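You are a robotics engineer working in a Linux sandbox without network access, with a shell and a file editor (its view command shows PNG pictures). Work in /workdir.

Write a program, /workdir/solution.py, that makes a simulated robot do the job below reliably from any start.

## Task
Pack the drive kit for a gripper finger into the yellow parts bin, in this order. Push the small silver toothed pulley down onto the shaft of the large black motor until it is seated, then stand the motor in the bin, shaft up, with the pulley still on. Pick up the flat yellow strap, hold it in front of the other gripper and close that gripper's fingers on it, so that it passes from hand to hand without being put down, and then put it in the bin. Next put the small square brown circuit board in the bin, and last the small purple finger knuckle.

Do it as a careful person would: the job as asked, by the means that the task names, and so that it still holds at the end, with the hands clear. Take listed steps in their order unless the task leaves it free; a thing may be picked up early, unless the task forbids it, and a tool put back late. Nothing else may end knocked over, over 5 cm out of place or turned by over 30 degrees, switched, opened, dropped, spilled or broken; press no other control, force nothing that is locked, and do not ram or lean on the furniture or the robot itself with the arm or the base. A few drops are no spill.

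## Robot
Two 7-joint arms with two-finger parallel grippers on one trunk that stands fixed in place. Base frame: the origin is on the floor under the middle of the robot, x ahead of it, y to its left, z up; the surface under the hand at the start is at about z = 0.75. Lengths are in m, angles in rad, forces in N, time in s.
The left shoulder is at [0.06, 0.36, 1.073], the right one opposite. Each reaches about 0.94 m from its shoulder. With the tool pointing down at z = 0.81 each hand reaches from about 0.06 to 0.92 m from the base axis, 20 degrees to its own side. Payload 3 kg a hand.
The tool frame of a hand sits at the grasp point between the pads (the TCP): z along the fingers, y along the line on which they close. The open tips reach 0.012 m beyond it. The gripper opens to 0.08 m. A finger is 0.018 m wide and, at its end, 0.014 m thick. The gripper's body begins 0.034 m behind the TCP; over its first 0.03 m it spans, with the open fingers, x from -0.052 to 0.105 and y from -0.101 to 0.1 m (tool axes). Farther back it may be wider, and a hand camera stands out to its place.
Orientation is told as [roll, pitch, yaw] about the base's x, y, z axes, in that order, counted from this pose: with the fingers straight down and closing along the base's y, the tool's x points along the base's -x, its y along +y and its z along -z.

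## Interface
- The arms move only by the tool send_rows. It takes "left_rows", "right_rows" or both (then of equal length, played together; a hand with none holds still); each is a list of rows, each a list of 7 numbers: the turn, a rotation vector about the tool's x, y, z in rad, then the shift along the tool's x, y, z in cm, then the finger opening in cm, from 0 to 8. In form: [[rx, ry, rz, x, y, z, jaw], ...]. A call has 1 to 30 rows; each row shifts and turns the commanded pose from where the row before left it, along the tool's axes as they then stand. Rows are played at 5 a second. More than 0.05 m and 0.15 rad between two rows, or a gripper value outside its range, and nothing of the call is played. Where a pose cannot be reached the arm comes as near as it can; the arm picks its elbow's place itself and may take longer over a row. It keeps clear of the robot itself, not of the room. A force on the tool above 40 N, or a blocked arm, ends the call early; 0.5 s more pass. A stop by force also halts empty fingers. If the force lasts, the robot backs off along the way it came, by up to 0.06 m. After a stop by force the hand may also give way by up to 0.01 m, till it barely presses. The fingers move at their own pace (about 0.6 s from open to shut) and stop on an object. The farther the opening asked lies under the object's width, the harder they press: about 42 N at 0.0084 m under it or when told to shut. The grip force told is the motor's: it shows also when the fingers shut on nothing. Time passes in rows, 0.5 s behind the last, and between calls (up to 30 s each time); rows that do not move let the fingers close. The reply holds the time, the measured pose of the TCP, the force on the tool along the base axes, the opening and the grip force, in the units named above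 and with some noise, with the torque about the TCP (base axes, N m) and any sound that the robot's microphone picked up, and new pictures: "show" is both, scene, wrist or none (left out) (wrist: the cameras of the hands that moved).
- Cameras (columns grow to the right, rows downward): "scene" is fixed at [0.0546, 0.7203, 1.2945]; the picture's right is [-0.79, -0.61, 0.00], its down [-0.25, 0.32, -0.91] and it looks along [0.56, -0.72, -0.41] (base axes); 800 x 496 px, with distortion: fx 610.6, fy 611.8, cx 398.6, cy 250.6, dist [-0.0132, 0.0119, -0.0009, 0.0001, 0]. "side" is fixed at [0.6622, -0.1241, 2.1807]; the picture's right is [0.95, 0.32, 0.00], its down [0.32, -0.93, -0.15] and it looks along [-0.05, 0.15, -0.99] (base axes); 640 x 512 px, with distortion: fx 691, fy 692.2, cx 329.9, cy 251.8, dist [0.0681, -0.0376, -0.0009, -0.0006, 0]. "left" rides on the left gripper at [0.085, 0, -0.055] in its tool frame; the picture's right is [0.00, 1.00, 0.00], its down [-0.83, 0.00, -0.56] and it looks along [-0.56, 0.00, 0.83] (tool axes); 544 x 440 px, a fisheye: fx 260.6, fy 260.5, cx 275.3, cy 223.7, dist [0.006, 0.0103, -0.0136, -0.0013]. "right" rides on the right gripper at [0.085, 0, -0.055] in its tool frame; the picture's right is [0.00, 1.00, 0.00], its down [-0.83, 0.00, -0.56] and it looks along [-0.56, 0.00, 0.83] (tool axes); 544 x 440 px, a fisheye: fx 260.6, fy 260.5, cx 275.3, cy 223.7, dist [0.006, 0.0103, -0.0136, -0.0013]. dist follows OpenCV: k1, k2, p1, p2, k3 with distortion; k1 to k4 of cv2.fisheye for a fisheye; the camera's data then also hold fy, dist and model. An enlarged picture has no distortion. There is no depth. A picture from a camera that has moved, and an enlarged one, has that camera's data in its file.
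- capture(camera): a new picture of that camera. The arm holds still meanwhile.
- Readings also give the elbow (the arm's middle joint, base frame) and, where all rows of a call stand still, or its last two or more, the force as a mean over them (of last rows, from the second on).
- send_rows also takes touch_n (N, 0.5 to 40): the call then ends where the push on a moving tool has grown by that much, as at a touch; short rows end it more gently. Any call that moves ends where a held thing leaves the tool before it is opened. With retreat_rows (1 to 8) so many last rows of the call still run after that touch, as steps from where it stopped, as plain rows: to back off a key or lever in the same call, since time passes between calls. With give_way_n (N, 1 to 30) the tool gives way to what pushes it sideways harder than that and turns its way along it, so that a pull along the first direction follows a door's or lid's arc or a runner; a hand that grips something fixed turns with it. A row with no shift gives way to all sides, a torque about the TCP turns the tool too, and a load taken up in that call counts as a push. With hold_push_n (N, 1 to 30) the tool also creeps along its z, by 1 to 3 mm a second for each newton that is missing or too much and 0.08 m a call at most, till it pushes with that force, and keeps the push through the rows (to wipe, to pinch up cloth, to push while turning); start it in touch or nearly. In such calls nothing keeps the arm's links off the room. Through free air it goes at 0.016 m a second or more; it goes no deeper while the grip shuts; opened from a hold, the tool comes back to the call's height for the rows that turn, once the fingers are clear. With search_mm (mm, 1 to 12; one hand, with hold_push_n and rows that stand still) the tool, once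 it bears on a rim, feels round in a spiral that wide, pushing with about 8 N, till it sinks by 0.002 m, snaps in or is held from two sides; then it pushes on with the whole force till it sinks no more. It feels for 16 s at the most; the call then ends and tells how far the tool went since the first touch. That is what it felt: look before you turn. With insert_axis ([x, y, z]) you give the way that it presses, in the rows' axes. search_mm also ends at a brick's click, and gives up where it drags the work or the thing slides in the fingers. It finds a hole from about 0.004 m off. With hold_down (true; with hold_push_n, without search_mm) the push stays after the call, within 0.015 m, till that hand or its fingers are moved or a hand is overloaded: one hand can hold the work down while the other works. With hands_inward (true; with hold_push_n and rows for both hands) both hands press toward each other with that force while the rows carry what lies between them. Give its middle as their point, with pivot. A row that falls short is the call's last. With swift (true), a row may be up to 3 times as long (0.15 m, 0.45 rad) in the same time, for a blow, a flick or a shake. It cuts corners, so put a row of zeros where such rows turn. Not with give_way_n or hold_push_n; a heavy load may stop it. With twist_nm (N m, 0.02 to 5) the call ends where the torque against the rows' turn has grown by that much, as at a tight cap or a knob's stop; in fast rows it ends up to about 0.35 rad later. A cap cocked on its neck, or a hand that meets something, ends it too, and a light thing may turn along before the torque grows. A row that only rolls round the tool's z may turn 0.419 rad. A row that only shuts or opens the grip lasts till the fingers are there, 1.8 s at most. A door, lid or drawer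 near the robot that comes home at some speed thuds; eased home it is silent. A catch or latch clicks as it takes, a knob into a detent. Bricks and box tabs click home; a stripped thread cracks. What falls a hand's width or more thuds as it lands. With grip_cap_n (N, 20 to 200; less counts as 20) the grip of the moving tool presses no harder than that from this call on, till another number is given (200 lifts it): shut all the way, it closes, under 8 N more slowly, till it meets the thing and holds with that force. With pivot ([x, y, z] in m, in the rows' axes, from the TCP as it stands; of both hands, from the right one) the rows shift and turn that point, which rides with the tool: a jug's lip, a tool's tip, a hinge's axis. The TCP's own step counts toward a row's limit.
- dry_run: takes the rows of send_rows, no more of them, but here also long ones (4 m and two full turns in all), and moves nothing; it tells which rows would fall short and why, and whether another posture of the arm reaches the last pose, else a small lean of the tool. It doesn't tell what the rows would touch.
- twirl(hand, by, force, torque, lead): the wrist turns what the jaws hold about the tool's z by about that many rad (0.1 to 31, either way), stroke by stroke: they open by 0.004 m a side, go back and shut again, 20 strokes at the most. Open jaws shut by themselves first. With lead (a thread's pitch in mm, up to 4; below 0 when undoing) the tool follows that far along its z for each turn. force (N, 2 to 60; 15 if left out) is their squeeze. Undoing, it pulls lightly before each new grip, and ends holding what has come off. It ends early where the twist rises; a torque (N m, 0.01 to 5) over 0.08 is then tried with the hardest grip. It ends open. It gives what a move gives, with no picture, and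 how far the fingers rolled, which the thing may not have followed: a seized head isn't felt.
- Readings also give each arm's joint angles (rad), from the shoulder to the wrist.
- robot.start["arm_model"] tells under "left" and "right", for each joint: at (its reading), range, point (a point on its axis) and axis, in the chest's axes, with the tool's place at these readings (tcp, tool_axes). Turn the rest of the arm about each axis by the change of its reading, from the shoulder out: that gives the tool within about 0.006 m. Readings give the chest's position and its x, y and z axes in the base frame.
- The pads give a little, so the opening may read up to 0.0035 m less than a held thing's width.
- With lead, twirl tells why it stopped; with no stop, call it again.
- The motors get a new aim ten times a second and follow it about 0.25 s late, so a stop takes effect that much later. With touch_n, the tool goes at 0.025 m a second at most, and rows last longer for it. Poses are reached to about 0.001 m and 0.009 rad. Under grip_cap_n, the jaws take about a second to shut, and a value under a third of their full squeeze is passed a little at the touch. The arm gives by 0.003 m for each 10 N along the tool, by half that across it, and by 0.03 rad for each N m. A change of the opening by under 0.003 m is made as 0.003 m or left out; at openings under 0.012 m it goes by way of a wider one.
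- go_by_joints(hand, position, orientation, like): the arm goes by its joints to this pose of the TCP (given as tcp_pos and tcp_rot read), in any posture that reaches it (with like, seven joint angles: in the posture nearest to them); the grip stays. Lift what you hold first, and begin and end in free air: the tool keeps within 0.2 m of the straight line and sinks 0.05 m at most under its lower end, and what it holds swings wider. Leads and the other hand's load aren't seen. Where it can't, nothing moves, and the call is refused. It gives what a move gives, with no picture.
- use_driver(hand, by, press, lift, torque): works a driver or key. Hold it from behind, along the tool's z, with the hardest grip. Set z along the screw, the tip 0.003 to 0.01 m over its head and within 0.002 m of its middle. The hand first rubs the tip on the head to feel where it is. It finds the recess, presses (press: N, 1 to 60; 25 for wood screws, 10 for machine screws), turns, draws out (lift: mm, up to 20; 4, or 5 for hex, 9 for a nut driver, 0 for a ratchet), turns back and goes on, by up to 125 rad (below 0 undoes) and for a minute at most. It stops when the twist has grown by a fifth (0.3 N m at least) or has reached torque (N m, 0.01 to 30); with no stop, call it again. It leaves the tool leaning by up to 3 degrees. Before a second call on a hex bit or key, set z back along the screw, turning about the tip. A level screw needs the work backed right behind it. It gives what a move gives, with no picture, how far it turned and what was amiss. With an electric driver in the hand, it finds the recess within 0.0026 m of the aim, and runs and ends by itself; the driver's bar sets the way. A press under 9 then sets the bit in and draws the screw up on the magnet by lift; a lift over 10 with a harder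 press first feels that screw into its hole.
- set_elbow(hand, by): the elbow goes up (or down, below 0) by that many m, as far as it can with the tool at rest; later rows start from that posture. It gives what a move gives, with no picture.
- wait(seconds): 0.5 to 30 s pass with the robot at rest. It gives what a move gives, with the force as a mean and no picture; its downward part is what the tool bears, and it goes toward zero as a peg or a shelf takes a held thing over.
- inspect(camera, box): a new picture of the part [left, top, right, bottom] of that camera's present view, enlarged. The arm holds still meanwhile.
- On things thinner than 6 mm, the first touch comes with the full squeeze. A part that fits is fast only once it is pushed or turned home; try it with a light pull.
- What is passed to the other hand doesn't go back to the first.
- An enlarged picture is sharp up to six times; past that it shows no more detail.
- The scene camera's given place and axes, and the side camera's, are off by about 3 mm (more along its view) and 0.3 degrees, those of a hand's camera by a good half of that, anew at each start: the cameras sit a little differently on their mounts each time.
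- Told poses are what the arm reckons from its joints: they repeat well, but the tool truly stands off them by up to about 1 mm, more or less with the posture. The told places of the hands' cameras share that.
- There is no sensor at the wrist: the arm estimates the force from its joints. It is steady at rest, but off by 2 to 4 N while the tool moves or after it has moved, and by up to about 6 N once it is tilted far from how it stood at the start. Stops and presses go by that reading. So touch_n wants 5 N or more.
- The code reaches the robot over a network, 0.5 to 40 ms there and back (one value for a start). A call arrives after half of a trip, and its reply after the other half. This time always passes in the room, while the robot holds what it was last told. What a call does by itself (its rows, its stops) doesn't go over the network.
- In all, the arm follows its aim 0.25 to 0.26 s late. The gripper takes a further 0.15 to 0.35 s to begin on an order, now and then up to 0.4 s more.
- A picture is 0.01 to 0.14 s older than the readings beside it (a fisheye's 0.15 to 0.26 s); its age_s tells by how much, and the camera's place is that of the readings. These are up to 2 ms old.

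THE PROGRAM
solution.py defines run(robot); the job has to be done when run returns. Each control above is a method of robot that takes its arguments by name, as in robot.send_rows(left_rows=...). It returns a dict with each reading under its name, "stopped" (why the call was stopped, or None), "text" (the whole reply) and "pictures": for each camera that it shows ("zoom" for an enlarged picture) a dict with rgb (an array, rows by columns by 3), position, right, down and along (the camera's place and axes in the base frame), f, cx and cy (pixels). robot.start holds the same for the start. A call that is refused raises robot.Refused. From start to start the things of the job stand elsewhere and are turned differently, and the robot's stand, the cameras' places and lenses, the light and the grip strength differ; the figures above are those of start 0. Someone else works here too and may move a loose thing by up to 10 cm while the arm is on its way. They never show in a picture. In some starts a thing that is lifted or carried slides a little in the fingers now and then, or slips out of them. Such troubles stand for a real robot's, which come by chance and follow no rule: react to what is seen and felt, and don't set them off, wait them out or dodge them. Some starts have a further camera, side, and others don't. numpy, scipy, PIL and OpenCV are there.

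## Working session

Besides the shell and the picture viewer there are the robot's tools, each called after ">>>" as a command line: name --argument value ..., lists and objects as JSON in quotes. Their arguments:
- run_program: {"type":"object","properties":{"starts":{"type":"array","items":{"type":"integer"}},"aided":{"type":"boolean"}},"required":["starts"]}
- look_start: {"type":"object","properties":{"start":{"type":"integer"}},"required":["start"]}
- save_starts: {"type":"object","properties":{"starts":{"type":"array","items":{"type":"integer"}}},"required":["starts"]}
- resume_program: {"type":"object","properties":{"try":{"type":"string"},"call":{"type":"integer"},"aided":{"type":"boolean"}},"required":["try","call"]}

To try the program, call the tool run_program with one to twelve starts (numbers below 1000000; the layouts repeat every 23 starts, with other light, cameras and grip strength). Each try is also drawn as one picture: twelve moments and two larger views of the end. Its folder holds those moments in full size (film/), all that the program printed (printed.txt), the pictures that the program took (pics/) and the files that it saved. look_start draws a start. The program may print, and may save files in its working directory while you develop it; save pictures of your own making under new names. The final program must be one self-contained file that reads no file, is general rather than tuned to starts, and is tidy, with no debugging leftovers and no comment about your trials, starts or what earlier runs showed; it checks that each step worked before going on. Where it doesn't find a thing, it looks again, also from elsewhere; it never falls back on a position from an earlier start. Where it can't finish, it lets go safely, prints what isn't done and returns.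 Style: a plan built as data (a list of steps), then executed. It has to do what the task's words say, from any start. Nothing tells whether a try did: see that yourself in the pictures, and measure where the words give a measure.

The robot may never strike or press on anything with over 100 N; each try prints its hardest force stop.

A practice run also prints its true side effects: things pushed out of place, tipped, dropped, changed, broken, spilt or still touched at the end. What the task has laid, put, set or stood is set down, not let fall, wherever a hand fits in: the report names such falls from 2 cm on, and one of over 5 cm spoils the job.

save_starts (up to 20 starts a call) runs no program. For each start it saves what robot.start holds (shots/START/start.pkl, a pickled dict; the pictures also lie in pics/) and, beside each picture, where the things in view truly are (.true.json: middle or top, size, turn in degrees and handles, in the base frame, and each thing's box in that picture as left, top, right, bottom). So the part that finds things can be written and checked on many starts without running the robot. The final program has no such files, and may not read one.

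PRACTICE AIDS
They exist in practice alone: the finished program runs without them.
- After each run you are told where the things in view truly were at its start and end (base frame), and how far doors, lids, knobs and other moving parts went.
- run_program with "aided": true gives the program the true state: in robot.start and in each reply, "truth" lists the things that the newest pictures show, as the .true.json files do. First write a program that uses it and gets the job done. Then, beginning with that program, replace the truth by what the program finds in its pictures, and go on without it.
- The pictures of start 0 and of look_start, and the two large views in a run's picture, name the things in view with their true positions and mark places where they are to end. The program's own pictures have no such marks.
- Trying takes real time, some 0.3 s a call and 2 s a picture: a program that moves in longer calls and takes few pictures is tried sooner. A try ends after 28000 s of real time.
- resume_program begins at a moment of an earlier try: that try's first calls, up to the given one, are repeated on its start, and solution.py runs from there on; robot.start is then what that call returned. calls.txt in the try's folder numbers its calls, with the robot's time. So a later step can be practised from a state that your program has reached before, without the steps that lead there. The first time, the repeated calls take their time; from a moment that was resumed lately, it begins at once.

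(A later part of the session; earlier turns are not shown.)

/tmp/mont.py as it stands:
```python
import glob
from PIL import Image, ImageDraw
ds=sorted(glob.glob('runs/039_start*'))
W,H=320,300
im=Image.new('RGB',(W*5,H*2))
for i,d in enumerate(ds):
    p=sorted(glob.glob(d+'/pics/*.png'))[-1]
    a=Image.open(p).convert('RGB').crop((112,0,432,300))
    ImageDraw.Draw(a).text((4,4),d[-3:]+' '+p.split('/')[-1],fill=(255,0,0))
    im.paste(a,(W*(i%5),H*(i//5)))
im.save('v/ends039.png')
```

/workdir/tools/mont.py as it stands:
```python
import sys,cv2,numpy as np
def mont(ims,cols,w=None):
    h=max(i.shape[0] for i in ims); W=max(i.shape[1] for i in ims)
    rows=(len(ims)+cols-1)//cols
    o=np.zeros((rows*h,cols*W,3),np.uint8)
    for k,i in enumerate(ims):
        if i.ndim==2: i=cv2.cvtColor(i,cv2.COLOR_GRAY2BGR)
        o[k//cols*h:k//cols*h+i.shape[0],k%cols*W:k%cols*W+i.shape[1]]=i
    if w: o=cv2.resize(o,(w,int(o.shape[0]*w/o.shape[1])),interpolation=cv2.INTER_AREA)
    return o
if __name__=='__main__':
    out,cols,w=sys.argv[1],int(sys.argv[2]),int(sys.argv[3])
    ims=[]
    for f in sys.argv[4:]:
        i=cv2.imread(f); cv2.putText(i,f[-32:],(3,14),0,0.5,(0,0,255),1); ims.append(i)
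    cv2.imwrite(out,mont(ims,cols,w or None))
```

>>> run_program --starts '[657,659,664,665,658,644,647,651,661,666]' --aided false

```text
start 657: the program ran to its end; ended at 558 s after 296 calls; force stops 0; side effects: none; picture: runs/041_start657/film.png
truly, at the start (base frame, m): large stepper motor shaft middle [0.583, -0.01, 0.809], turned to -0.0 degrees (shut 0.0, open 360.0); large stepper motor middle [0.58, -0.007, 0.775], turned 140.0 degrees; spares bin top [0.649, 0.207, 0.754], turned 163.0 degrees; yellow motor strap middle [0.517, -0.212, 0.752], turned -26.0 degrees; parts bin middle [0.649, 0.207, 0.812], turned 163.0 degrees; brown prototype board middle [0.661, -0.169, 0.752], turned -25.0 degrees; small purple finger knuckle middle [0.409, 0.401, 0.756], turned -62.0 degrees; boom signal wire middle [0.685, -0.333, 0.98]; boom servo wire middle [0.697, -0.338, 0.966]; boom forearm middle [0.667, -0.408, 1.056], turned to 0.0 degrees (shut 0.0, open 25.0); boom video cable middle [0.731, -0.344, 0.98]; camera head middle [0.793, -0.263, 1.034], turned to 0.0 degrees (shut 0.0, open 40.0); camera head lead middle [0.776, -0.312, 1.01]; lens focus ring middle [0.822, -0.227, 1.041], turned to 0.0 degrees (shut 0.0, open 120.0); boom upper link middle [0.662, -0.439, 0.987], turned to -0.0 degrees (shut 0.0, open 20.0); press lever middle [0.766, 0.53, 1.031], turned to -0.0 degrees (shut 0.0, open 125.0)
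truly, at the end (base frame, m): large stepper motor shaft middle [0.621, 0.226, 0.813], turned to -0.1 degrees (shut 0.0, open 360.0); large stepper motor middle [0.623, 0.231, 0.779], turned 73.0 degrees; spares bin top [0.649, 0.207, 0.754], turned 163.0 degrees; yellow motor strap middle [0.67, 0.265, 0.756], turned 161.0 degrees; parts bin middle [0.649, 0.207, 0.812], turned 163.0 degrees; brown prototype board middle [0.698, 0.245, 0.759], turned -106.0 degrees; small purple finger knuckle middle [0.709, 0.245, 0.768], turned 163.0 degrees; bottle cap middle [0.46, -0.7, 0.966], turned 90.0 degrees; boom forearm middle [0.667, -0.408, 1.056], turned to 0.0 degrees (shut 0.0, open 25.0); boom upper link middle [0.662, -0.439, 0.987], turned to -0.0 degrees (shut 0.0, open 20.0); water bottle middle [0.46, -0.7, 0.854], turned 90.0 degrees; boom signal wire middle [0.685, -0.333, 0.98]; boom servo wire middle [0.697, -0.338, 0.966]; boom video cable middle [0.731, -0.344, 0.98]; press lever middle [0.766, 0.53, 1.031], turned to -0.0 degrees (shut 0.0, open 125.0)
truly, parts that move: large stepper motor shaft turns from 0 (shut) to 360 (open) degrees: -0 at the start, -0.1 to -0 on the way, -0.1 at the end; boom forearm turns from 0 (shut) to 25 (open) degrees: 0 at the start, 0 to 0 on the way, 0 at the end; camera head turns from 0 (shut) to 40 (open) degrees: 0 at the start, 0 to 0 on the way, 0 at the end; lens focus ring turns from 0 (shut) to 120 (open) degrees: 0 at the start, 0 to 0 on the way, 0 at the end; boom upper link turns from 0 (shut) to 20 (open) degrees: -0 at the start, -0 to -0 on the way, -0 at the end; press lever turns from 0 (shut) to 125 (open) degrees: -0 at the start, -0 to -0 on the way, -0 at the end; press ram slides from 0 (shut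) to 34 (open) mm: 0 at the start, 0 to 0 on the way, 0 at the end; boom turntable turns from 0 (shut) to 20 (open) degrees: -0 at the start, -0 to -0 on the way, -0 at the end
done: survey the bench
done: slide the pulley onto the motor's shaft
done: press the pulley home
stand the motor in the bin: the motor slipped out of the left hand
done: stand the motor in the bin
done: pass the strap from hand to hand
done: put the strap in the bin
done: put the circuit board in the bin
done: put the knuckle in the bin

start 659: the program ran to its end; ended at 527 s after 274 calls; force stops 0; side effects: none; picture: runs/041_start659/film.png
truly, at the start (base frame, m): large stepper motor shaft middle [0.578, -0.16, 0.809], turned to -0.0 degrees (shut 0.0, open 360.0); large stepper motor middle [0.578, -0.155, 0.775], turned 91.0 degrees; spares bin top [0.651, 0.06, 0.754], turned -19.0 degrees; yellow motor strap middle [0.47, -0.176, 0.752], turned -5.0 degrees; parts bin middle [0.651, 0.06, 0.812], turned -19.0 degrees; brown prototype board middle [0.537, -0.234, 0.752], turned -48.0 degrees; small purple finger knuckle middle [0.571, 0.354, 0.756], turned 36.0 degrees; boom forearm middle [0.667, -0.458, 1.056], turned to 0.0 degrees (shut 0.0, open 25.0); boom signal wire middle [0.685, -0.383, 0.98]; boom servo wire middle [0.697, -0.388, 0.966]; camera head middle [0.793, -0.313, 1.034], turned to 0.0 degrees (shut 0.0, open 40.0); boom video cable middle [0.731, -0.394, 0.98]; boom upper link middle [0.662, -0.489, 0.987], turned to -0.0 degrees (shut 0.0, open 20.0); camera head lead middle [0.776, -0.362, 1.01]; lens focus ring middle [0.822, -0.277, 1.041], turned to 0.0 degrees (shut 0.0, open 120.0); press lever middle [0.766, 0.48, 1.031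], turned to -0.0 degrees (shut 0.0, open 125.0)
truly, at the end (base frame, m): large stepper motor shaft middle [0.624, 0.057, 0.813], turned to -0.0 degrees (shut 0.0, open 360.0); large stepper motor middle [0.628, 0.055, 0.779], turned -20.0 degrees; spares bin top [0.651, 0.06, 0.754], turned -19.0 degrees; yellow motor strap middle [0.638, -0.006, 0.756], turned -21.0 degrees; parts bin middle [0.651, 0.06, 0.812], turned -19.0 degrees; brown prototype board middle [0.663, -0.015, 0.76], turned 53.0 degrees; small purple finger knuckle middle [0.662, -0.008, 0.768], turned 160.0 degrees; boom forearm middle [0.667, -0.458, 1.056], turned to 0.0 degrees (shut 0.0, open 25.0); bottle cap middle [0.46, -0.75, 0.966], turned 90.0 degrees; boom upper link middle [0.662, -0.489, 0.987], turned to -0.0 degrees (shut 0.0, open 20.0); boom signal wire middle [0.685, -0.383, 0.98]; boom servo wire middle [0.697, -0.388, 0.966]; water bottle middle [0.46, -0.75, 0.854], turned 90.0 degrees; boom video cable middle [0.731, -0.394, 0.98]; press lever middle [0.766, 0.48, 1.031], turned to -0.0 degrees (shut 0.0, open 125.0)
truly, parts that move: large stepper motor shaft turns from 0 (shut) to 360 (open) degrees: -0 at the start, -0.1 to -0 on the way, -0 at the end; boom forearm turns from 0 (shut) to 25 (open) degrees: 0 at the start, 0 to 0 on the way, 0 at the end; camera head turns from 0 (shut) to 40 (open) degrees: 0 at the start, 0 to 0 on the way, 0 at the end; boom upper link turns from 0 (shut) to 20 (open) degrees: -0 at the start, -0 to -0 on the way, -0 at the end; lens focus ring turns from 0 (shut) to 120 (open) degrees: 0 at the start, 0 to 0 on the way, 0 at the end; press lever turns from 0 (shut) to 125 (open) degrees: -0 at the start, -0 to -0 on the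 way, -0 at the end; boom turntable turns from 0 (shut) to 20 (open) degrees: -0 at the start, -0 to -0 on the way, -0 at the end; press ram slides from 0 (shut) to 34 (open) mm: 0 at the start, 0 to 0 on the way, 0 at the end
done: survey the bench
slide the pulley onto the motor's shaft: the fingers missed the motor
done: slide the pulley onto the motor's shaft
done: press the pulley home
done: stand the motor in the bin
done: pass the strap from hand to hand
done: put the strap in the bin
done: put the circuit board in the bin
done: put the knuckle in the bin

start 664: the program ran to its end; ended at 470 s after 269 calls; force stops 0; side effects: none; picture: runs/041_start664/film.png
truly, at the start (base frame, m): large stepper motor shaft middle [0.511, -0.196, 0.809], turned to 0.0 degrees (shut 0.0, open 360.0); large stepper motor middle [0.514, -0.199, 0.775], turned -45.0 degrees; spares bin top [0.704, 0.177, 0.754], turned -137.0 degrees; yellow motor strap middle [0.574, -0.09, 0.752], turned 158.0 degrees; parts bin middle [0.704, 0.177, 0.812], turned -137.0 degrees; brown prototype board middle [0.447, 0.013, 0.752], turned 75.0 degrees; small purple finger knuckle middle [0.598, -0.003, 0.756], turned -179.0 degrees; boom forearm middle [0.717, -0.358, 1.056], turned to 0.0 degrees (shut 0.0, open 25.0); boom upper link middle [0.712, -0.389, 0.987], turned to -0.0 degrees (shut 0.0, open 20.0); boom signal wire middle [0.735, -0.283, 0.98]; boom servo wire middle [0.747, -0.288, 0.966]; boom video cable middle [0.781, -0.294, 0.98]; camera head lead middle [0.826, -0.262, 1.01]; camera head middle [0.843, -0.213, 1.034], turned to 0.0 degrees (shut 0.0, open 40.0); boom turntable middle [0.757, -0.299, 0.852], turned to -0.0 degrees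 (shut 0.0, open 20.0); lens focus ring middle [0.872, -0.177, 1.041], turned to 0.0 degrees (shut 0.0, open 120.0)
truly, at the end (base frame, m): large stepper motor shaft middle [0.714, 0.204, 0.813], turned to 0.0 degrees (shut 0.0, open 360.0); large stepper motor middle [0.717, 0.207, 0.779], turned 43.0 degrees; spares bin top [0.704, 0.177, 0.754], turned -137.0 degrees; yellow motor strap middle [0.651, 0.219, 0.756], turned 44.0 degrees; parts bin middle [0.704, 0.177, 0.812], turned -137.0 degrees; brown prototype board middle [0.642, 0.198, 0.76], turned 132.0 degrees; small purple finger knuckle middle [0.653, 0.212, 0.768], turned -135.0 degrees; bottle cap middle [0.51, -0.65, 0.966], turned 90.0 degrees; water bottle middle [0.51, -0.65, 0.854], turned 90.0 degrees; boom forearm middle [0.717, -0.358, 1.056], turned to 0.0 degrees (shut 0.0, open 25.0); boom upper link middle [0.712, -0.389, 0.987], turned to -0.0 degrees (shut 0.0, open 20.0)
truly, parts that move: large stepper motor shaft turns from 0 (shut) to 360 (open) degrees: 0 at the start, 0 to 0 on the way, 0 at the end; boom forearm turns from 0 (shut) to 25 (open) degrees: 0 at the start, 0 to 0 on the way, 0 at the end; boom upper link turns from 0 (shut) to 20 (open) degrees: -0 at the start, -0 to -0 on the way, -0 at the end; camera head turns from 0 (shut) to 40 (open) degrees: 0 at the start, 0 to 0 on the way, 0 at the end; boom turntable turns from 0 (shut) to 20 (open) degrees: -0 at the start, -0 to -0 on the way, -0 at the end; lens focus ring turns from 0 (shut) to 120 (open) degrees: 0 at the start, 0 to 0 on the way, 0 at the end; press lever turns from 0 (shut) to 125 (open) degrees: -0 at the start, -0 to -0 on the way, -0 at the end; press ram slides from 0 (shut) to 34 (open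) mm: 0 at the start, 0 to 0 on the way, 0 at the end
done: survey the bench
done: slide the pulley onto the motor's shaft
done: press the pulley home
stand the motor in the bin: the motor slipped out of the left hand
done: stand the motor in the bin
done: pass the strap from hand to hand
done: put the strap in the bin
done: put the circuit board in the bin
done: put the knuckle in the bin

start 665: the program ran to its end; ended at 397 s after 210 calls; force stops 0; side effects: none; picture: runs/041_start665/film.png
truly, at the start (base frame, m): large stepper motor shaft middle [0.586, -0.031, 0.809], turned to -0.0 degrees (shut 0.0, open 360.0); large stepper motor middle [0.582, -0.03, 0.775], turned 171.0 degrees; spares bin top [0.657, 0.176, 0.754], turned -72.0 degrees; yellow motor strap middle [0.649, -0.151, 0.752], turned -6.0 degrees; parts bin middle [0.657, 0.176, 0.812], turned -72.0 degrees; brown prototype board middle [0.5, -0.224, 0.752], turned 137.0 degrees; small purple finger knuckle middle [0.492, 0.374, 0.756], turned -48.0 degrees; boom forearm middle [0.667, -0.408, 1.056], turned to 0.0 degrees (shut 0.0, open 25.0); boom signal wire middle [0.685, -0.333, 0.98]; boom servo wire middle [0.697, -0.338, 0.966]; boom video cable middle [0.731, -0.344, 0.98]; camera head middle [0.793, -0.263, 1.034], turned to 0.0 degrees (shut 0.0, open 40.0); camera head lead middle [0.776, -0.312, 1.01]; boom upper link middle [0.662, -0.439, 0.987], turned to -0.0 degrees (shut 0.0, open 20.0); lens focus ring middle [0.822, -0.227, 1.041], turned to 0.0 degrees (shut 0.0, open 120.0); boom turntable middle [0.707, -0.349, 0.852], turned to -0.0 degrees (shut 0.0, open 20.0)
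truly, at the end (base frame, m): large stepper motor shaft middle [0.637, 0.204, 0.813], turned to 0.0 degrees (shut 0.0, open 360.0); large stepper motor middle [0.632, 0.203, 0.779], turned -163.0 degrees; spares bin top [0.657, 0.176, 0.754], turned -72.0 degrees; yellow motor strap middle [0.597, 0.153, 0.756], turned -72.0 degrees; parts bin middle [0.657, 0.176, 0.812], turned -72.0 degrees; brown prototype board middle [0.611, 0.133, 0.76], turned 17.0 degrees; small purple finger knuckle middle [0.612, 0.114, 0.768], turned 111.0 degrees; bottle cap middle [0.46, -0.7, 0.966], turned 90.0 degrees; boom forearm middle [0.667, -0.408, 1.056], turned to 0.0 degrees (shut 0.0, open 25.0); boom upper link middle [0.662, -0.439, 0.987], turned to -0.0 degrees (shut 0.0, open 20.0); water bottle middle [0.46, -0.7, 0.854], turned 90.0 degrees; boom signal wire middle [0.685, -0.333, 0.98]; boom servo wire middle [0.697, -0.338, 0.966]; boom video cable middle [0.731, -0.344, 0.98]; press lever middle [0.766, 0.53, 1.031], turned to -0.0 degrees (shut 0.0, open 125.0)
truly, parts that move: large stepper motor shaft turns from 0 (shut) to 360 (open) degrees: -0 at the start, -0 to -0 on the way, 0 at the end; boom forearm turns from 0 (shut) to 25 (open) degrees: 0 at the start, 0 to 0 on the way, 0 at the end; camera head turns from 0 (shut) to 40 (open) degrees: 0 at the start, 0 to 0 on the way, 0 at the end; boom upper link turns from 0 (shut) to 20 (open) degrees: -0 at the start, -0 to -0 on the way, -0 at the end; lens focus ring turns from 0 (shut) to 120 (open) degrees: 0 at the start, 0 to 0 on the way, 0 at the end; boom turntable turns from 0 (shut) to 20 (open) degrees: -0 at the start, -0 to -0 on the way, -0 at the end; press lever turns from 0 (shut) to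 125 (open) degrees: -0 at the start, -0 to -0 on the way, -0 at the end; press ram slides from 0 (shut) to 34 (open) mm: 0 at the start, 0 to 0 on the way, 0 at the end
done: survey the bench
done: slide the pulley onto the motor's shaft
done: press the pulley home
done: stand the motor in the bin
done: pass the strap from hand to hand
done: put the strap in the bin
done: put the circuit board in the bin
done: put the knuckle in the bin

start 658: the program ran to its end; ended at 459 s after 230 calls; force stops 0; side effects: none; picture: runs/041_start658/film.png
truly, at the start (base frame, m): large stepper motor shaft middle [0.646, -0.359, 0.809], turned to -0.0 degrees (shut 0.0, open 360.0); large stepper motor middle [0.643, -0.356, 0.775], turned 136.0 degrees; spares bin top [0.756, 0.159, 0.754], turned -92.0 degrees; yellow motor strap middle [0.613, -0.225, 0.752], turned -88.0 degrees; parts bin middle [0.756, 0.159, 0.812], turned -92.0 degrees; brown prototype board middle [0.464, -0.111, 0.752], turned 116.0 degrees; small purple finger knuckle middle [0.652, 0.015, 0.756], turned 113.0 degrees; boom forearm middle [0.717, -0.458, 1.056], turned to 0.0 degrees (shut 0.0, open 25.0); boom signal wire middle [0.735, -0.383, 0.98]; boom upper link middle [0.712, -0.489, 0.987], turned to -0.0 degrees (shut 0.0, open 20.0); boom servo wire middle [0.747, -0.388, 0.966]; boom video cable middle [0.781, -0.394, 0.98]; camera head lead middle [0.826, -0.362, 1.01]; camera head middle [0.843, -0.314, 1.034], turned to 0.0 degrees (shut 0.0, open 40.0); lens focus ring middle [0.872, -0.277, 1.041], turned to 0.0 degrees (shut 0.0, open 120.0); boom turntable middle [0.757, -0.399, 0.852], turned to -0.0 degrees (shut 0.0, open 20.0)
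truly, at the end (base frame, m): large stepper motor shaft middle [0.747, 0.19, 0.813], turned to -0.7 degrees (shut 0.0, open 360.0); large stepper motor middle [0.747, 0.186, 0.779], turned -91.0 degrees; spares bin top [0.756, 0.159, 0.754], turned -92.0 degrees; yellow motor strap middle [0.692, 0.157, 0.756], turned -90.0 degrees; parts bin middle [0.756, 0.159, 0.812], turned -92.0 degrees; brown prototype board middle [0.694, 0.114, 0.758], turned -6.0 degrees; small purple finger knuckle middle [0.733, 0.144, 0.761], turned 112.0 degrees; bottle cap middle [0.51, -0.75, 0.966], turned 90.0 degrees; boom forearm middle [0.717, -0.458, 1.056], turned to 0.0 degrees (shut 0.0, open 25.0); boom upper link middle [0.712, -0.489, 0.987], turned to -0.0 degrees (shut 0.0, open 20.0); boom signal wire middle [0.735, -0.383, 0.98]; water bottle middle [0.51, -0.75, 0.854], turned 90.0 degrees; boom servo wire middle [0.747, -0.388, 0.966]
truly, parts that move: large stepper motor shaft turns from 0 (shut) to 360 (open) degrees: -0 at the start, -0.7 to -0 on the way, -0.7 at the end; boom forearm turns from 0 (shut) to 25 (open) degrees: 0 at the start, 0 to 0 on the way, 0 at the end; boom upper link turns from 0 (shut) to 20 (open) degrees: -0 at the start, -0 to -0 on the way, -0 at the end; camera head turns from 0 (shut) to 40 (open) degrees: 0 at the start, 0 to 0 on the way, 0 at the end; lens focus ring turns from 0 (shut) to 120 (open) degrees: 0 at the start, 0 to 0 on the way, 0 at the end; boom turntable turns from 0 (shut) to 20 (open) degrees: -0 at the start, -0 to -0 on the way, -0 at the end; press lever turns from 0 (shut) to 125 (open) degrees: -0 at the start, -0 to -0 on the way, -0 at the end; press ram slides from 0 (shut) to 34 (open) mm: 0 at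 the start, 0 to 0 on the way, 0 at the end
done: survey the bench
done: slide the pulley onto the motor's shaft
done: press the pulley home
done: stand the motor in the bin
done: pass the strap from hand to hand
done: put the strap in the bin
done: put the circuit board in the bin
done: put the knuckle in the bin

start 644: the program ran to its end; ended at 458 s after 231 calls; force stops 0; side effects: none; picture: runs/041_start644/film.png
truly, at the start (base frame, m): large stepper motor shaft middle [0.777, -0.031, 0.809], turned to 0.0 degrees (shut 0.0, open 360.0); large stepper motor middle [0.773, -0.031, 0.775], turned 175.0 degrees; spares bin top [0.687, 0.218, 0.754], turned -155.0 degrees; yellow motor strap middle [0.627, -0.178, 0.752], turned 31.0 degrees; parts bin middle [0.687, 0.218, 0.812], turned -155.0 degrees; brown prototype board middle [0.719, -0.204, 0.752], turned 22.0 degrees; small purple finger knuckle middle [0.514, 0.197, 0.756], turned -119.0 degrees; boom forearm middle [0.717, -0.358, 1.056], turned to 0.0 degrees (shut 0.0, open 25.0); boom signal wire middle [0.735, -0.283, 0.98]; boom upper link middle [0.712, -0.389, 0.987], turned to -0.0 degrees (shut 0.0, open 20.0); boom servo wire middle [0.747, -0.288, 0.966]; boom video cable middle [0.781, -0.294, 0.98]; camera head lead middle [0.826, -0.262, 1.01]; camera head middle [0.843, -0.214, 1.034], turned to 0.0 degrees (shut 0.0, open 40.0); lens focus ring middle [0.872, -0.177, 1.041], turned to 0.0 degrees (shut 0.0, open 120.0); boom turntable middle [0.757, -0.299, 0.852], turned to -0.0 degrees (shut 0.0, open 20.0)
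truly, at the end (base frame, m): large stepper motor shaft middle [0.711, 0.243, 0.813], turned to -0.1 degrees (shut 0.0, open 360.0); large stepper motor middle [0.707, 0.241, 0.779], turned -155.0 degrees; spares bin top [0.687, 0.218, 0.754], turned -155.0 degrees; yellow motor strap middle [0.646, 0.272, 0.756], turned -155.0 degrees; parts bin middle [0.687, 0.218, 0.812], turned -155.0 degrees; brown prototype board middle [0.632, 0.255, 0.76], turned 113.0 degrees; small purple finger knuckle middle [0.627, 0.266, 0.768], turned -164.0 degrees; bottle cap middle [0.51, -0.65, 0.966], turned 90.0 degrees; water bottle middle [0.51, -0.65, 0.854], turned 90.0 degrees; boom forearm middle [0.717, -0.358, 1.056], turned to 0.0 degrees (shut 0.0, open 25.0); boom upper link middle [0.712, -0.389, 0.987], turned to -0.0 degrees (shut 0.0, open 20.0)
truly, parts that move: large stepper motor shaft turns from 0 (shut) to 360 (open) degrees: 0 at the start, -0.1 to 0 on the way, -0.1 at the end; boom forearm turns from 0 (shut) to 25 (open) degrees: 0 at the start, 0 to 0 on the way, 0 at the end; boom upper link turns from 0 (shut) to 20 (open) degrees: -0 at the start, -0 to -0 on the way, -0 at the end; camera head turns from 0 (shut) to 40 (open) degrees: 0 at the start, 0 to 0 on the way, 0 at the end; lens focus ring turns from 0 (shut) to 120 (open) degrees: 0 at the start, 0 to 0 on the way, 0 at the end; boom turntable turns from 0 (shut) to 20 (open) degrees: -0 at the start, -0 to -0 on the way, -0 at the end; press lever turns from 0 (shut) to 125 (open) degrees: -0 at the start, -0 to -0 on the way, -0 at the end; press ram slides from 0 (shut) to 34 (open) mm: 0 at the start, 0 to 0 on the way, 0 at the end
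done: survey the bench
done: slide the pulley onto the motor's shaft
done: press the pulley home
done: stand the motor in the bin
done: pass the strap from hand to hand
done: put the strap in the bin
done: put the circuit board in the bin
done: put the knuckle in the bin

start 647: the program ran to its end; ended at 627 s after 320 calls; force stops 0; side effects: none; picture: runs/041_start647/film.png
truly, at the start (base frame, m): large stepper motor shaft middle [0.703, -0.312, 0.809], turned to 0.0 degrees (shut 0.0, open 360.0); large stepper motor middle [0.702, -0.307, 0.775], turned 105.0 degrees; spares bin top [0.735, 0.159, 0.754], turned -9.0 degrees; yellow motor strap middle [0.666, -0.214, 0.752], turned 143.0 degrees; parts bin middle [0.735, 0.159, 0.812], turned -9.0 degrees; brown prototype board middle [0.683, -0.037, 0.752], turned -1.0 degrees; small purple finger knuckle middle [0.562, -0.01, 0.756], turned 139.0 degrees; boom forearm middle [0.717, -0.458, 1.056], turned to 0.0 degrees (shut 0.0, open 25.0); boom signal wire middle [0.735, -0.383, 0.98]; boom upper link middle [0.712, -0.489, 0.987], turned to -0.0 degrees (shut 0.0, open 20.0); boom servo wire middle [0.747, -0.388, 0.966]; boom video cable middle [0.781, -0.394, 0.98]; camera head lead middle [0.826, -0.362, 1.01]; press lever middle [0.816, 0.48, 1.031], turned to -0.0 degrees (shut 0.0, open 125.0); camera head middle [0.843, -0.313, 1.034], turned to 0.0 degrees (shut 0.0, open 40.0); boom turntable middle [0.757, -0.399, 0.852], turned to -0.0 degrees (shut 0.0, open 20.0)
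truly, at the end (base frame, m): large stepper motor shaft middle [0.71, 0.151, 0.813], turned to 0.0 degrees (shut 0.0, open 360.0); large stepper motor middle [0.706, 0.152, 0.779], turned 171.0 degrees; spares bin top [0.735, 0.159, 0.754], turned -9.0 degrees; yellow motor strap middle [0.735, 0.098, 0.756], turned 172.0 degrees; parts bin middle [0.735, 0.159, 0.812], turned -9.0 degrees; brown prototype board middle [0.764, 0.096, 0.76], turned -101.0 degrees; small purple finger knuckle middle [0.764, 0.1, 0.768], turned -8.0 degrees; bottle cap middle [0.51, -0.75, 0.966], turned 90.0 degrees; boom forearm middle [0.717, -0.458, 1.056], turned to 0.0 degrees (shut 0.0, open 25.0); boom upper link middle [0.712, -0.489, 0.987], turned to -0.0 degrees (shut 0.0, open 20.0); boom signal wire middle [0.735, -0.383, 0.98]; water bottle middle [0.51, -0.75, 0.854], turned 90.0 degrees; boom servo wire middle [0.747, -0.388, 0.966]
truly, parts that move: large stepper motor shaft turns from 0 (shut) to 360 (open) degrees: 0 at the start, 0 to 0 on the way, 0 at the end; boom forearm turns from 0 (shut) to 25 (open) degrees: 0 at the start, 0 to 0 on the way, 0 at the end; boom upper link turns from 0 (shut) to 20 (open) degrees: -0 at the start, -0 to -0 on the way, -0 at the end; press lever turns from 0 (shut) to 125 (open) degrees: -0 at the start, -0 to -0 on the way, -0 at the end; camera head turns from 0 (shut) to 40 (open) degrees: 0 at the start, 0 to 0 on the way, 0 at the end; boom turntable turns from 0 (shut) to 20 (open) degrees: -0 at the start, -0 to -0 on the way, -0 at the end; lens focus ring turns from 0 (shut) to 120 (open) degrees: 0 at the start, 0 to 0 on the way, 0 at the end; press ram slides from 0 (shut) to 34 (open) mm: 0 at the start, 0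 to 0 on the way, 0 at the end
done: survey the bench
done: slide the pulley onto the motor's shaft
done: press the pulley home
stand the motor in the bin: the motor slipped out of the right hand
done: stand the motor in the bin
done: pass the strap from hand to hand
done: put the strap in the bin
done: put the circuit board in the bin
done: put the knuckle in the bin

start 651: the program ran to its end; ended at 377 s after 202 calls; force stops 0; side effects: none; picture: runs/041_start651/film.png
truly, at the start (base frame, m): large stepper motor shaft middle [0.599, -0.124, 0.809], turned to -0.0 degrees (shut 0.0, open 360.0); large stepper motor middle [0.598, -0.119, 0.775], turned 106.0 degrees; spares bin top [0.649, 0.22, 0.754], turned -84.0 degrees; yellow motor strap middle [0.48, -0.141, 0.752], turned 145.0 degrees; parts bin middle [0.649, 0.22, 0.812], turned -84.0 degrees; brown prototype board middle [0.615, 0.011, 0.752], turned -131.0 degrees; small purple finger knuckle middle [0.576, 0.379, 0.756], turned 80.0 degrees; boom signal wire middle [0.685, -0.283, 0.98]; boom forearm middle [0.667, -0.358, 1.056], turned to 0.0 degrees (shut 0.0, open 25.0); camera head middle [0.793, -0.213, 1.034], turned to 0.0 degrees (shut 0.0, open 40.0); boom servo wire middle [0.697, -0.288, 0.966]; camera head lead middle [0.776, -0.262, 1.01]; boom video cable middle [0.731, -0.294, 0.98]; lens focus ring middle [0.822, -0.177, 1.041], turned to 0.0 degrees (shut 0.0, open 120.0); boom upper link middle [0.662, -0.389, 0.987], turned to -0.0 degrees (shut 0.0, open 20.0); boom turntable middle [0.707, -0.299, 0.852], turned to -0.0 degrees (shut 0.0, open 20.0)
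truly, at the end (base frame, m): large stepper motor shaft middle [0.636, 0.239, 0.813], turned to 0.1 degrees (shut 0.0, open 360.0); large stepper motor middle [0.64, 0.24, 0.779], turned 6.0 degrees; spares bin top [0.649, 0.22, 0.754], turned -84.0 degrees; yellow motor strap middle [0.592, 0.197, 0.756], turned 105.0 degrees; parts bin middle [0.649, 0.22, 0.812], turned -84.0 degrees; brown prototype board middle [0.581, 0.172, 0.759], turned 15.0 degrees; small purple finger knuckle middle [0.622, 0.183, 0.76], turned -83.0 degrees; bottle cap middle [0.46, -0.65, 0.966], turned 90.0 degrees; boom forearm middle [0.667, -0.358, 1.056], turned to 0.0 degrees (shut 0.0, open 25.0); boom upper link middle [0.662, -0.389, 0.987], turned to -0.0 degrees (shut 0.0, open 20.0); water bottle middle [0.46, -0.65, 0.854], turned 90.0 degrees; boom signal wire middle [0.685, -0.283, 0.98]; boom servo wire middle [0.697, -0.288, 0.966]; boom video cable middle [0.731, -0.294, 0.98]
truly, parts that move: large stepper motor shaft turns from 0 (shut) to 360 (open) degrees: -0 at the start, -0 to 0.1 on the way, 0.1 at the end; boom forearm turns from 0 (shut) to 25 (open) degrees: 0 at the start, 0 to 0 on the way, 0 at the end; camera head turns from 0 (shut) to 40 (open) degrees: 0 at the start, 0 to 0 on the way, 0 at the end; lens focus ring turns from 0 (shut) to 120 (open) degrees: 0 at the start, 0 to 0 on the way, 0 at the end; boom upper link turns from 0 (shut) to 20 (open) degrees: -0 at the start, -0 to -0 on the way, -0 at the end; boom turntable turns from 0 (shut) to 20 (open) degrees: -0 at the start, -0 to -0 on the way, -0 at the end; press lever turns from 0 (shut) to 125 (open) degrees: -0 at the start, -0 to -0 on the way, -0 at the end; press ram slides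 from 0 (shut) to 34 (open) mm: 0 at the start, 0 to 0 on the way, 0 at the end
done: survey the bench
done: slide the pulley onto the motor's shaft
done: press the pulley home
done: stand the motor in the bin
done: pass the strap from hand to hand
done: put the strap in the bin
done: put the circuit board in the bin
done: put the knuckle in the bin

start 661: the program ran to its end; ended at 452 s after 227 calls; force stops 0; side effects: none; picture: runs/041_start661/film.png
truly, at the start (base frame, m): large stepper motor shaft middle [0.709, -0.078, 0.809], turned to 0.0 degrees (shut 0.0, open 360.0); large stepper motor middle [0.712, -0.081, 0.775], turned -48.0 degrees; spares bin top [0.665, 0.126, 0.754], turned -2.0 degrees; yellow motor strap middle [0.595, -0.13, 0.752], turned 30.0 degrees; parts bin middle [0.665, 0.126, 0.812], turned -2.0 degrees; brown prototype board middle [0.51, -0.064, 0.752], turned 166.0 degrees; small purple finger knuckle middle [0.428, 0.037, 0.756], turned 15.0 degrees; boom forearm middle [0.667, -0.358, 1.056], turned to 0.0 degrees (shut 0.0, open 25.0); boom signal wire middle [0.685, -0.283, 0.98]; boom servo wire middle [0.697, -0.288, 0.966]; boom video cable middle [0.731, -0.294, 0.98]; camera head middle [0.793, -0.213, 1.034], turned to 0.0 degrees (shut 0.0, open 40.0); boom upper link middle [0.662, -0.389, 0.987], turned to -0.0 degrees (shut 0.0, open 20.0); camera head lead middle [0.776, -0.262, 1.01]; lens focus ring middle [0.822, -0.177, 1.041], turned to 0.0 degrees (shut 0.0, open 120.0); boom turntable middle [0.707, -0.299, 0.852], turned to -0.0 degrees (shut 0.0, open 20.0)
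truly, at the end (base frame, m): large stepper motor shaft middle [0.641, 0.116, 0.813], turned to -0.1 degrees (shut 0.0, open 360.0); large stepper motor middle [0.637, 0.116, 0.779], turned 178.0 degrees; spares bin top [0.665, 0.126, 0.754], turned -2.0 degrees; yellow motor strap middle [0.675, 0.066, 0.756], turned -10.0 degrees; parts bin middle [0.665, 0.126, 0.812], turned -2.0 degrees; brown prototype board middle [0.699, 0.071, 0.76], turned 80.0 degrees; small purple finger knuckle middle [0.702, 0.095, 0.762], turned 170.0 degrees; bottle cap middle [0.46, -0.65, 0.966], turned 90.0 degrees; boom forearm middle [0.667, -0.358, 1.056], turned to 0.0 degrees (shut 0.0, open 25.0); boom upper link middle [0.662, -0.389, 0.987], turned to -0.0 degrees (shut 0.0, open 20.0); water bottle middle [0.46, -0.65, 0.854], turned 90.0 degrees; boom signal wire middle [0.685, -0.283, 0.98]; boom servo wire middle [0.697, -0.288, 0.966]; boom video cable middle [0.731, -0.294, 0.98]
truly, parts that move: large stepper motor shaft turns from 0 (shut) to 360 (open) degrees: 0 at the start, -0.1 to 0 on the way, -0.1 at the end; boom forearm turns from 0 (shut) to 25 (open) degrees: 0 at the start, 0 to 0 on the way, 0 at the end; camera head turns from 0 (shut) to 40 (open) degrees: 0 at the start, 0 to 0 on the way, 0 at the end; boom upper link turns from 0 (shut) to 20 (open) degrees: -0 at the start, -0 to -0 on the way, -0 at the end; lens focus ring turns from 0 (shut) to 120 (open) degrees: 0 at the start, 0 to 0 on the way, 0 at the end; boom turntable turns from 0 (shut) to 20 (open) degrees: -0 at the start, -0 to -0 on the way, -0 at the end; press lever turns from 0 (shut) to 125 (open) degrees: -0 at the start, -0 to -0 on the way, -0 at the end; press ram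 slides from 0 (shut) to 34 (open) mm: 0 at the start, 0 to 0 on the way, 0 at the end
done: survey the bench
done: slide the pulley onto the motor's shaft
done: press the pulley home
done: stand the motor in the bin
done: pass the strap from hand to hand
done: put the strap in the bin
done: put the circuit board in the bin
done: put the knuckle in the bin

start 666: the program ran to its end; ended at 458 s after 234 calls; force stops 0; side effects: small purple finger knuckle was let fall 2 cm into its place; picture: runs/041_start666/film.png
truly, at the start (base frame, m): large stepper motor shaft middle [0.609, 0.05, 0.809], turned to 0.0 degrees (shut 0.0, open 360.0); large stepper motor middle [0.613, 0.051, 0.775], turned 9.0 degrees; spares bin top [0.745, 0.125, 0.754], turned 2.0 degrees; yellow motor strap middle [0.561, -0.23, 0.752], turned -100.0 degrees; parts bin middle [0.745, 0.125, 0.812], turned 2.0 degrees; brown prototype board middle [0.454, 0.084, 0.752], turned 74.0 degrees; small purple finger knuckle middle [0.398, 0.303, 0.756], turned -90.0 degrees; boom forearm middle [0.667, -0.358, 1.056], turned to 0.0 degrees (shut 0.0, open 25.0); boom signal wire middle [0.685, -0.283, 0.98]; camera head middle [0.793, -0.214, 1.034], turned to 0.0 degrees (shut 0.0, open 40.0); boom servo wire middle [0.697, -0.288, 0.966]; camera head lead middle [0.776, -0.262, 1.01]; boom video cable middle [0.731, -0.294, 0.98]; lens focus ring middle [0.822, -0.177, 1.041], turned to 0.0 degrees (shut 0.0, open 120.0); boom upper link middle [0.662, -0.389, 0.987], turned to -0.0 degrees (shut 0.0, open 20.0); boom turntable middle [0.707, -0.299, 0.852], turned to -0.0 degrees (shut 0.0, open 20.0)
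truly, at the end (base frame, m): large stepper motor shaft middle [0.724, 0.111, 0.813], turned to 0.3 degrees (shut 0.0, open 360.0); large stepper motor middle [0.729, 0.111, 0.779], turned 2.0 degrees; spares bin top [0.745, 0.125, 0.754], turned 2.0 degrees; yellow motor strap middle [0.758, 0.062, 0.756], turned 3.0 degrees; parts bin middle [0.745, 0.125, 0.812], turned 2.0 degrees; brown prototype board middle [0.784, 0.042, 0.758], turned -95.0 degrees; small purple finger knuckle middle [0.781, 0.084, 0.76], turned 5.0 degrees; bottle cap middle [0.46, -0.65, 0.966], turned 90.0 degrees; boom forearm middle [0.667, -0.358, 1.056], turned to 0.0 degrees (shut 0.0, open 25.0); boom upper link middle [0.662, -0.389, 0.987], turned to -0.0 degrees (shut 0.0, open 20.0); water bottle middle [0.46, -0.65, 0.854], turned 90.0 degrees; boom signal wire middle [0.685, -0.283, 0.98]; boom servo wire middle [0.697, -0.288, 0.966]; boom video cable middle [0.731, -0.294, 0.98]
truly, parts that move: large stepper motor shaft turns from 0 (shut) to 360 (open) degrees: 0 at the start, 0 to 0.3 on the way, 0.3 at the end; boom forearm turns from 0 (shut) to 25 (open) degrees: 0 at the start, 0 to 0 on the way, 0 at the end; camera head turns from 0 (shut) to 40 (open) degrees: 0 at the start, 0 to 0 on the way, 0 at the end; lens focus ring turns from 0 (shut) to 120 (open) degrees: 0 at the start, 0 to 0 on the way, 0 at the end; boom upper link turns from 0 (shut) to 20 (open) degrees: -0 at the start, -0 to -0 on the way, -0 at the end; boom turntable turns from 0 (shut) to 20 (open) degrees: -0 at the start, -0 to -0 on the way, -0 at the end; press lever turns from 0 (shut) to 125 (open) degrees: -0 at the start, -0 to -0 on the way, -0 at the end; parts scale tare button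 slides from 0 (shut) to 2 (open) mm: -0 at the start, -0 to -0 on the way, -0 at the end
done: survey the bench
done: slide the pulley onto the motor's shaft
done: press the pulley home
done: stand the motor in the bin
done: pass the strap from hand to hand
done: put the strap in the bin
done: put the circuit board in the bin
done: put the knuckle in the bin
```

```bash
cd /workdir; for d in runs/041_start*; do cmp -s solution.py $d/solution.py && echo -n "same "; done; echo; cp solution.py v/good_041.py; grep -c "NOT" runs/041_start*/printed.txt | tr '\n' ' '; echo; sed -i 's/039/041/g' /tmp/mont.py; python /tmp/mont.py
python - <<'E'
import numpy as np
# true end places from the report: bin (x, y, turn), then motor, strap, board, knuckle
E={657:((.649,.207,163),(.623,.231),(.670,.265),(.698,.245),(.709,.245)),
659:((.651,.060,-19),(.628,.055),(.638,-.006),(.663,-.015),(.662,-.008)),
664:((.704,.177,-137),(.717,.207),(.651,.219),(.642,.198),(.653,.212)),
665:((.657,.176,-72),(.632,.203),(.597,.153),(.611,.133),(.612,.114)),
658:((.756,.159,-92),(.747,.186),(.692,.157),(.694,.114),(.733,.144)),
644:((.687,.218,-155),(.707,.241),(.646,.272),(.632,.255),(.627,.266)),
647:((.735,.159,-9),(.706,.152),(.735,.098),(.764,.096),(.764,.100)),
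651:((.649,.220,-84),(.640,.240),(.592,.197),(.581,.172),(.622,.183)),
661:((.665,.126,-2),(.637,.116),(.675,.066),(.699,.071),(.702,.095)),
666:((.745,.125,2),(.729,.111),(.758,.062),(.784,.042),(.781,.084))}
for s,(b,*T) in E.items():
    a=np.radians(b[2]); L=(np.array(T)-b[:2])@np.array([[np.cos(a),-np.sin(a)],[np.sin(a),np.cos(a)]])
    print(s,'least distance of a middle inside the walls, mm:',round(1000*((.070,.111)-abs(L)).min()))
E
```

```text
same same same same same same same same same same 
runs/041_start644/printed.txt:0 runs/041_start647/printed.txt:0 runs/041_start651/printed.txt:0 runs/041_start657/printed.txt:0 runs/041_start658/printed.txt:0 runs/041_start659/printed.txt:0 runs/041_start661/printed.txt:0 runs/041_start664/printed.txt:0 runs/041_start665/printed.txt:0 runs/041_start666/printed.txt:0 
657 least distance of a middle inside the walls, mm: 24
659 least distance of a middle inside the walls, mm: 34
664 least distance of a middle inside the walls, mm: 39
665 least distance of a middle inside the walls, mm: 25
658 least distance of a middle inside the walls, mm: 23
644 least distance of a middle inside the walls, mm: 36
647 least distance of a middle inside the walls, mm: 32
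651 least distance of a middle inside the walls, mm: 29
661 least distance of a middle inside the walls, mm: 32
666 least distance of a middle inside the walls, mm: 27
```

View /workdir/v/ends041.png

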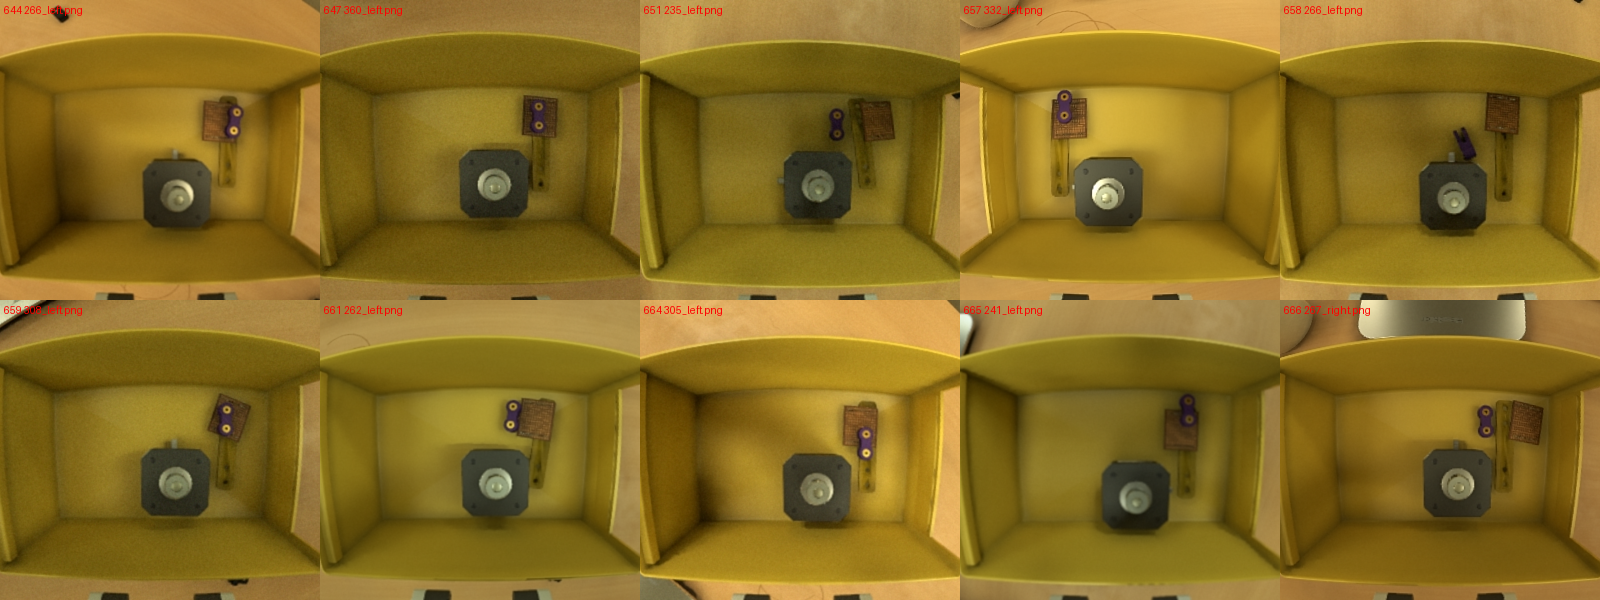

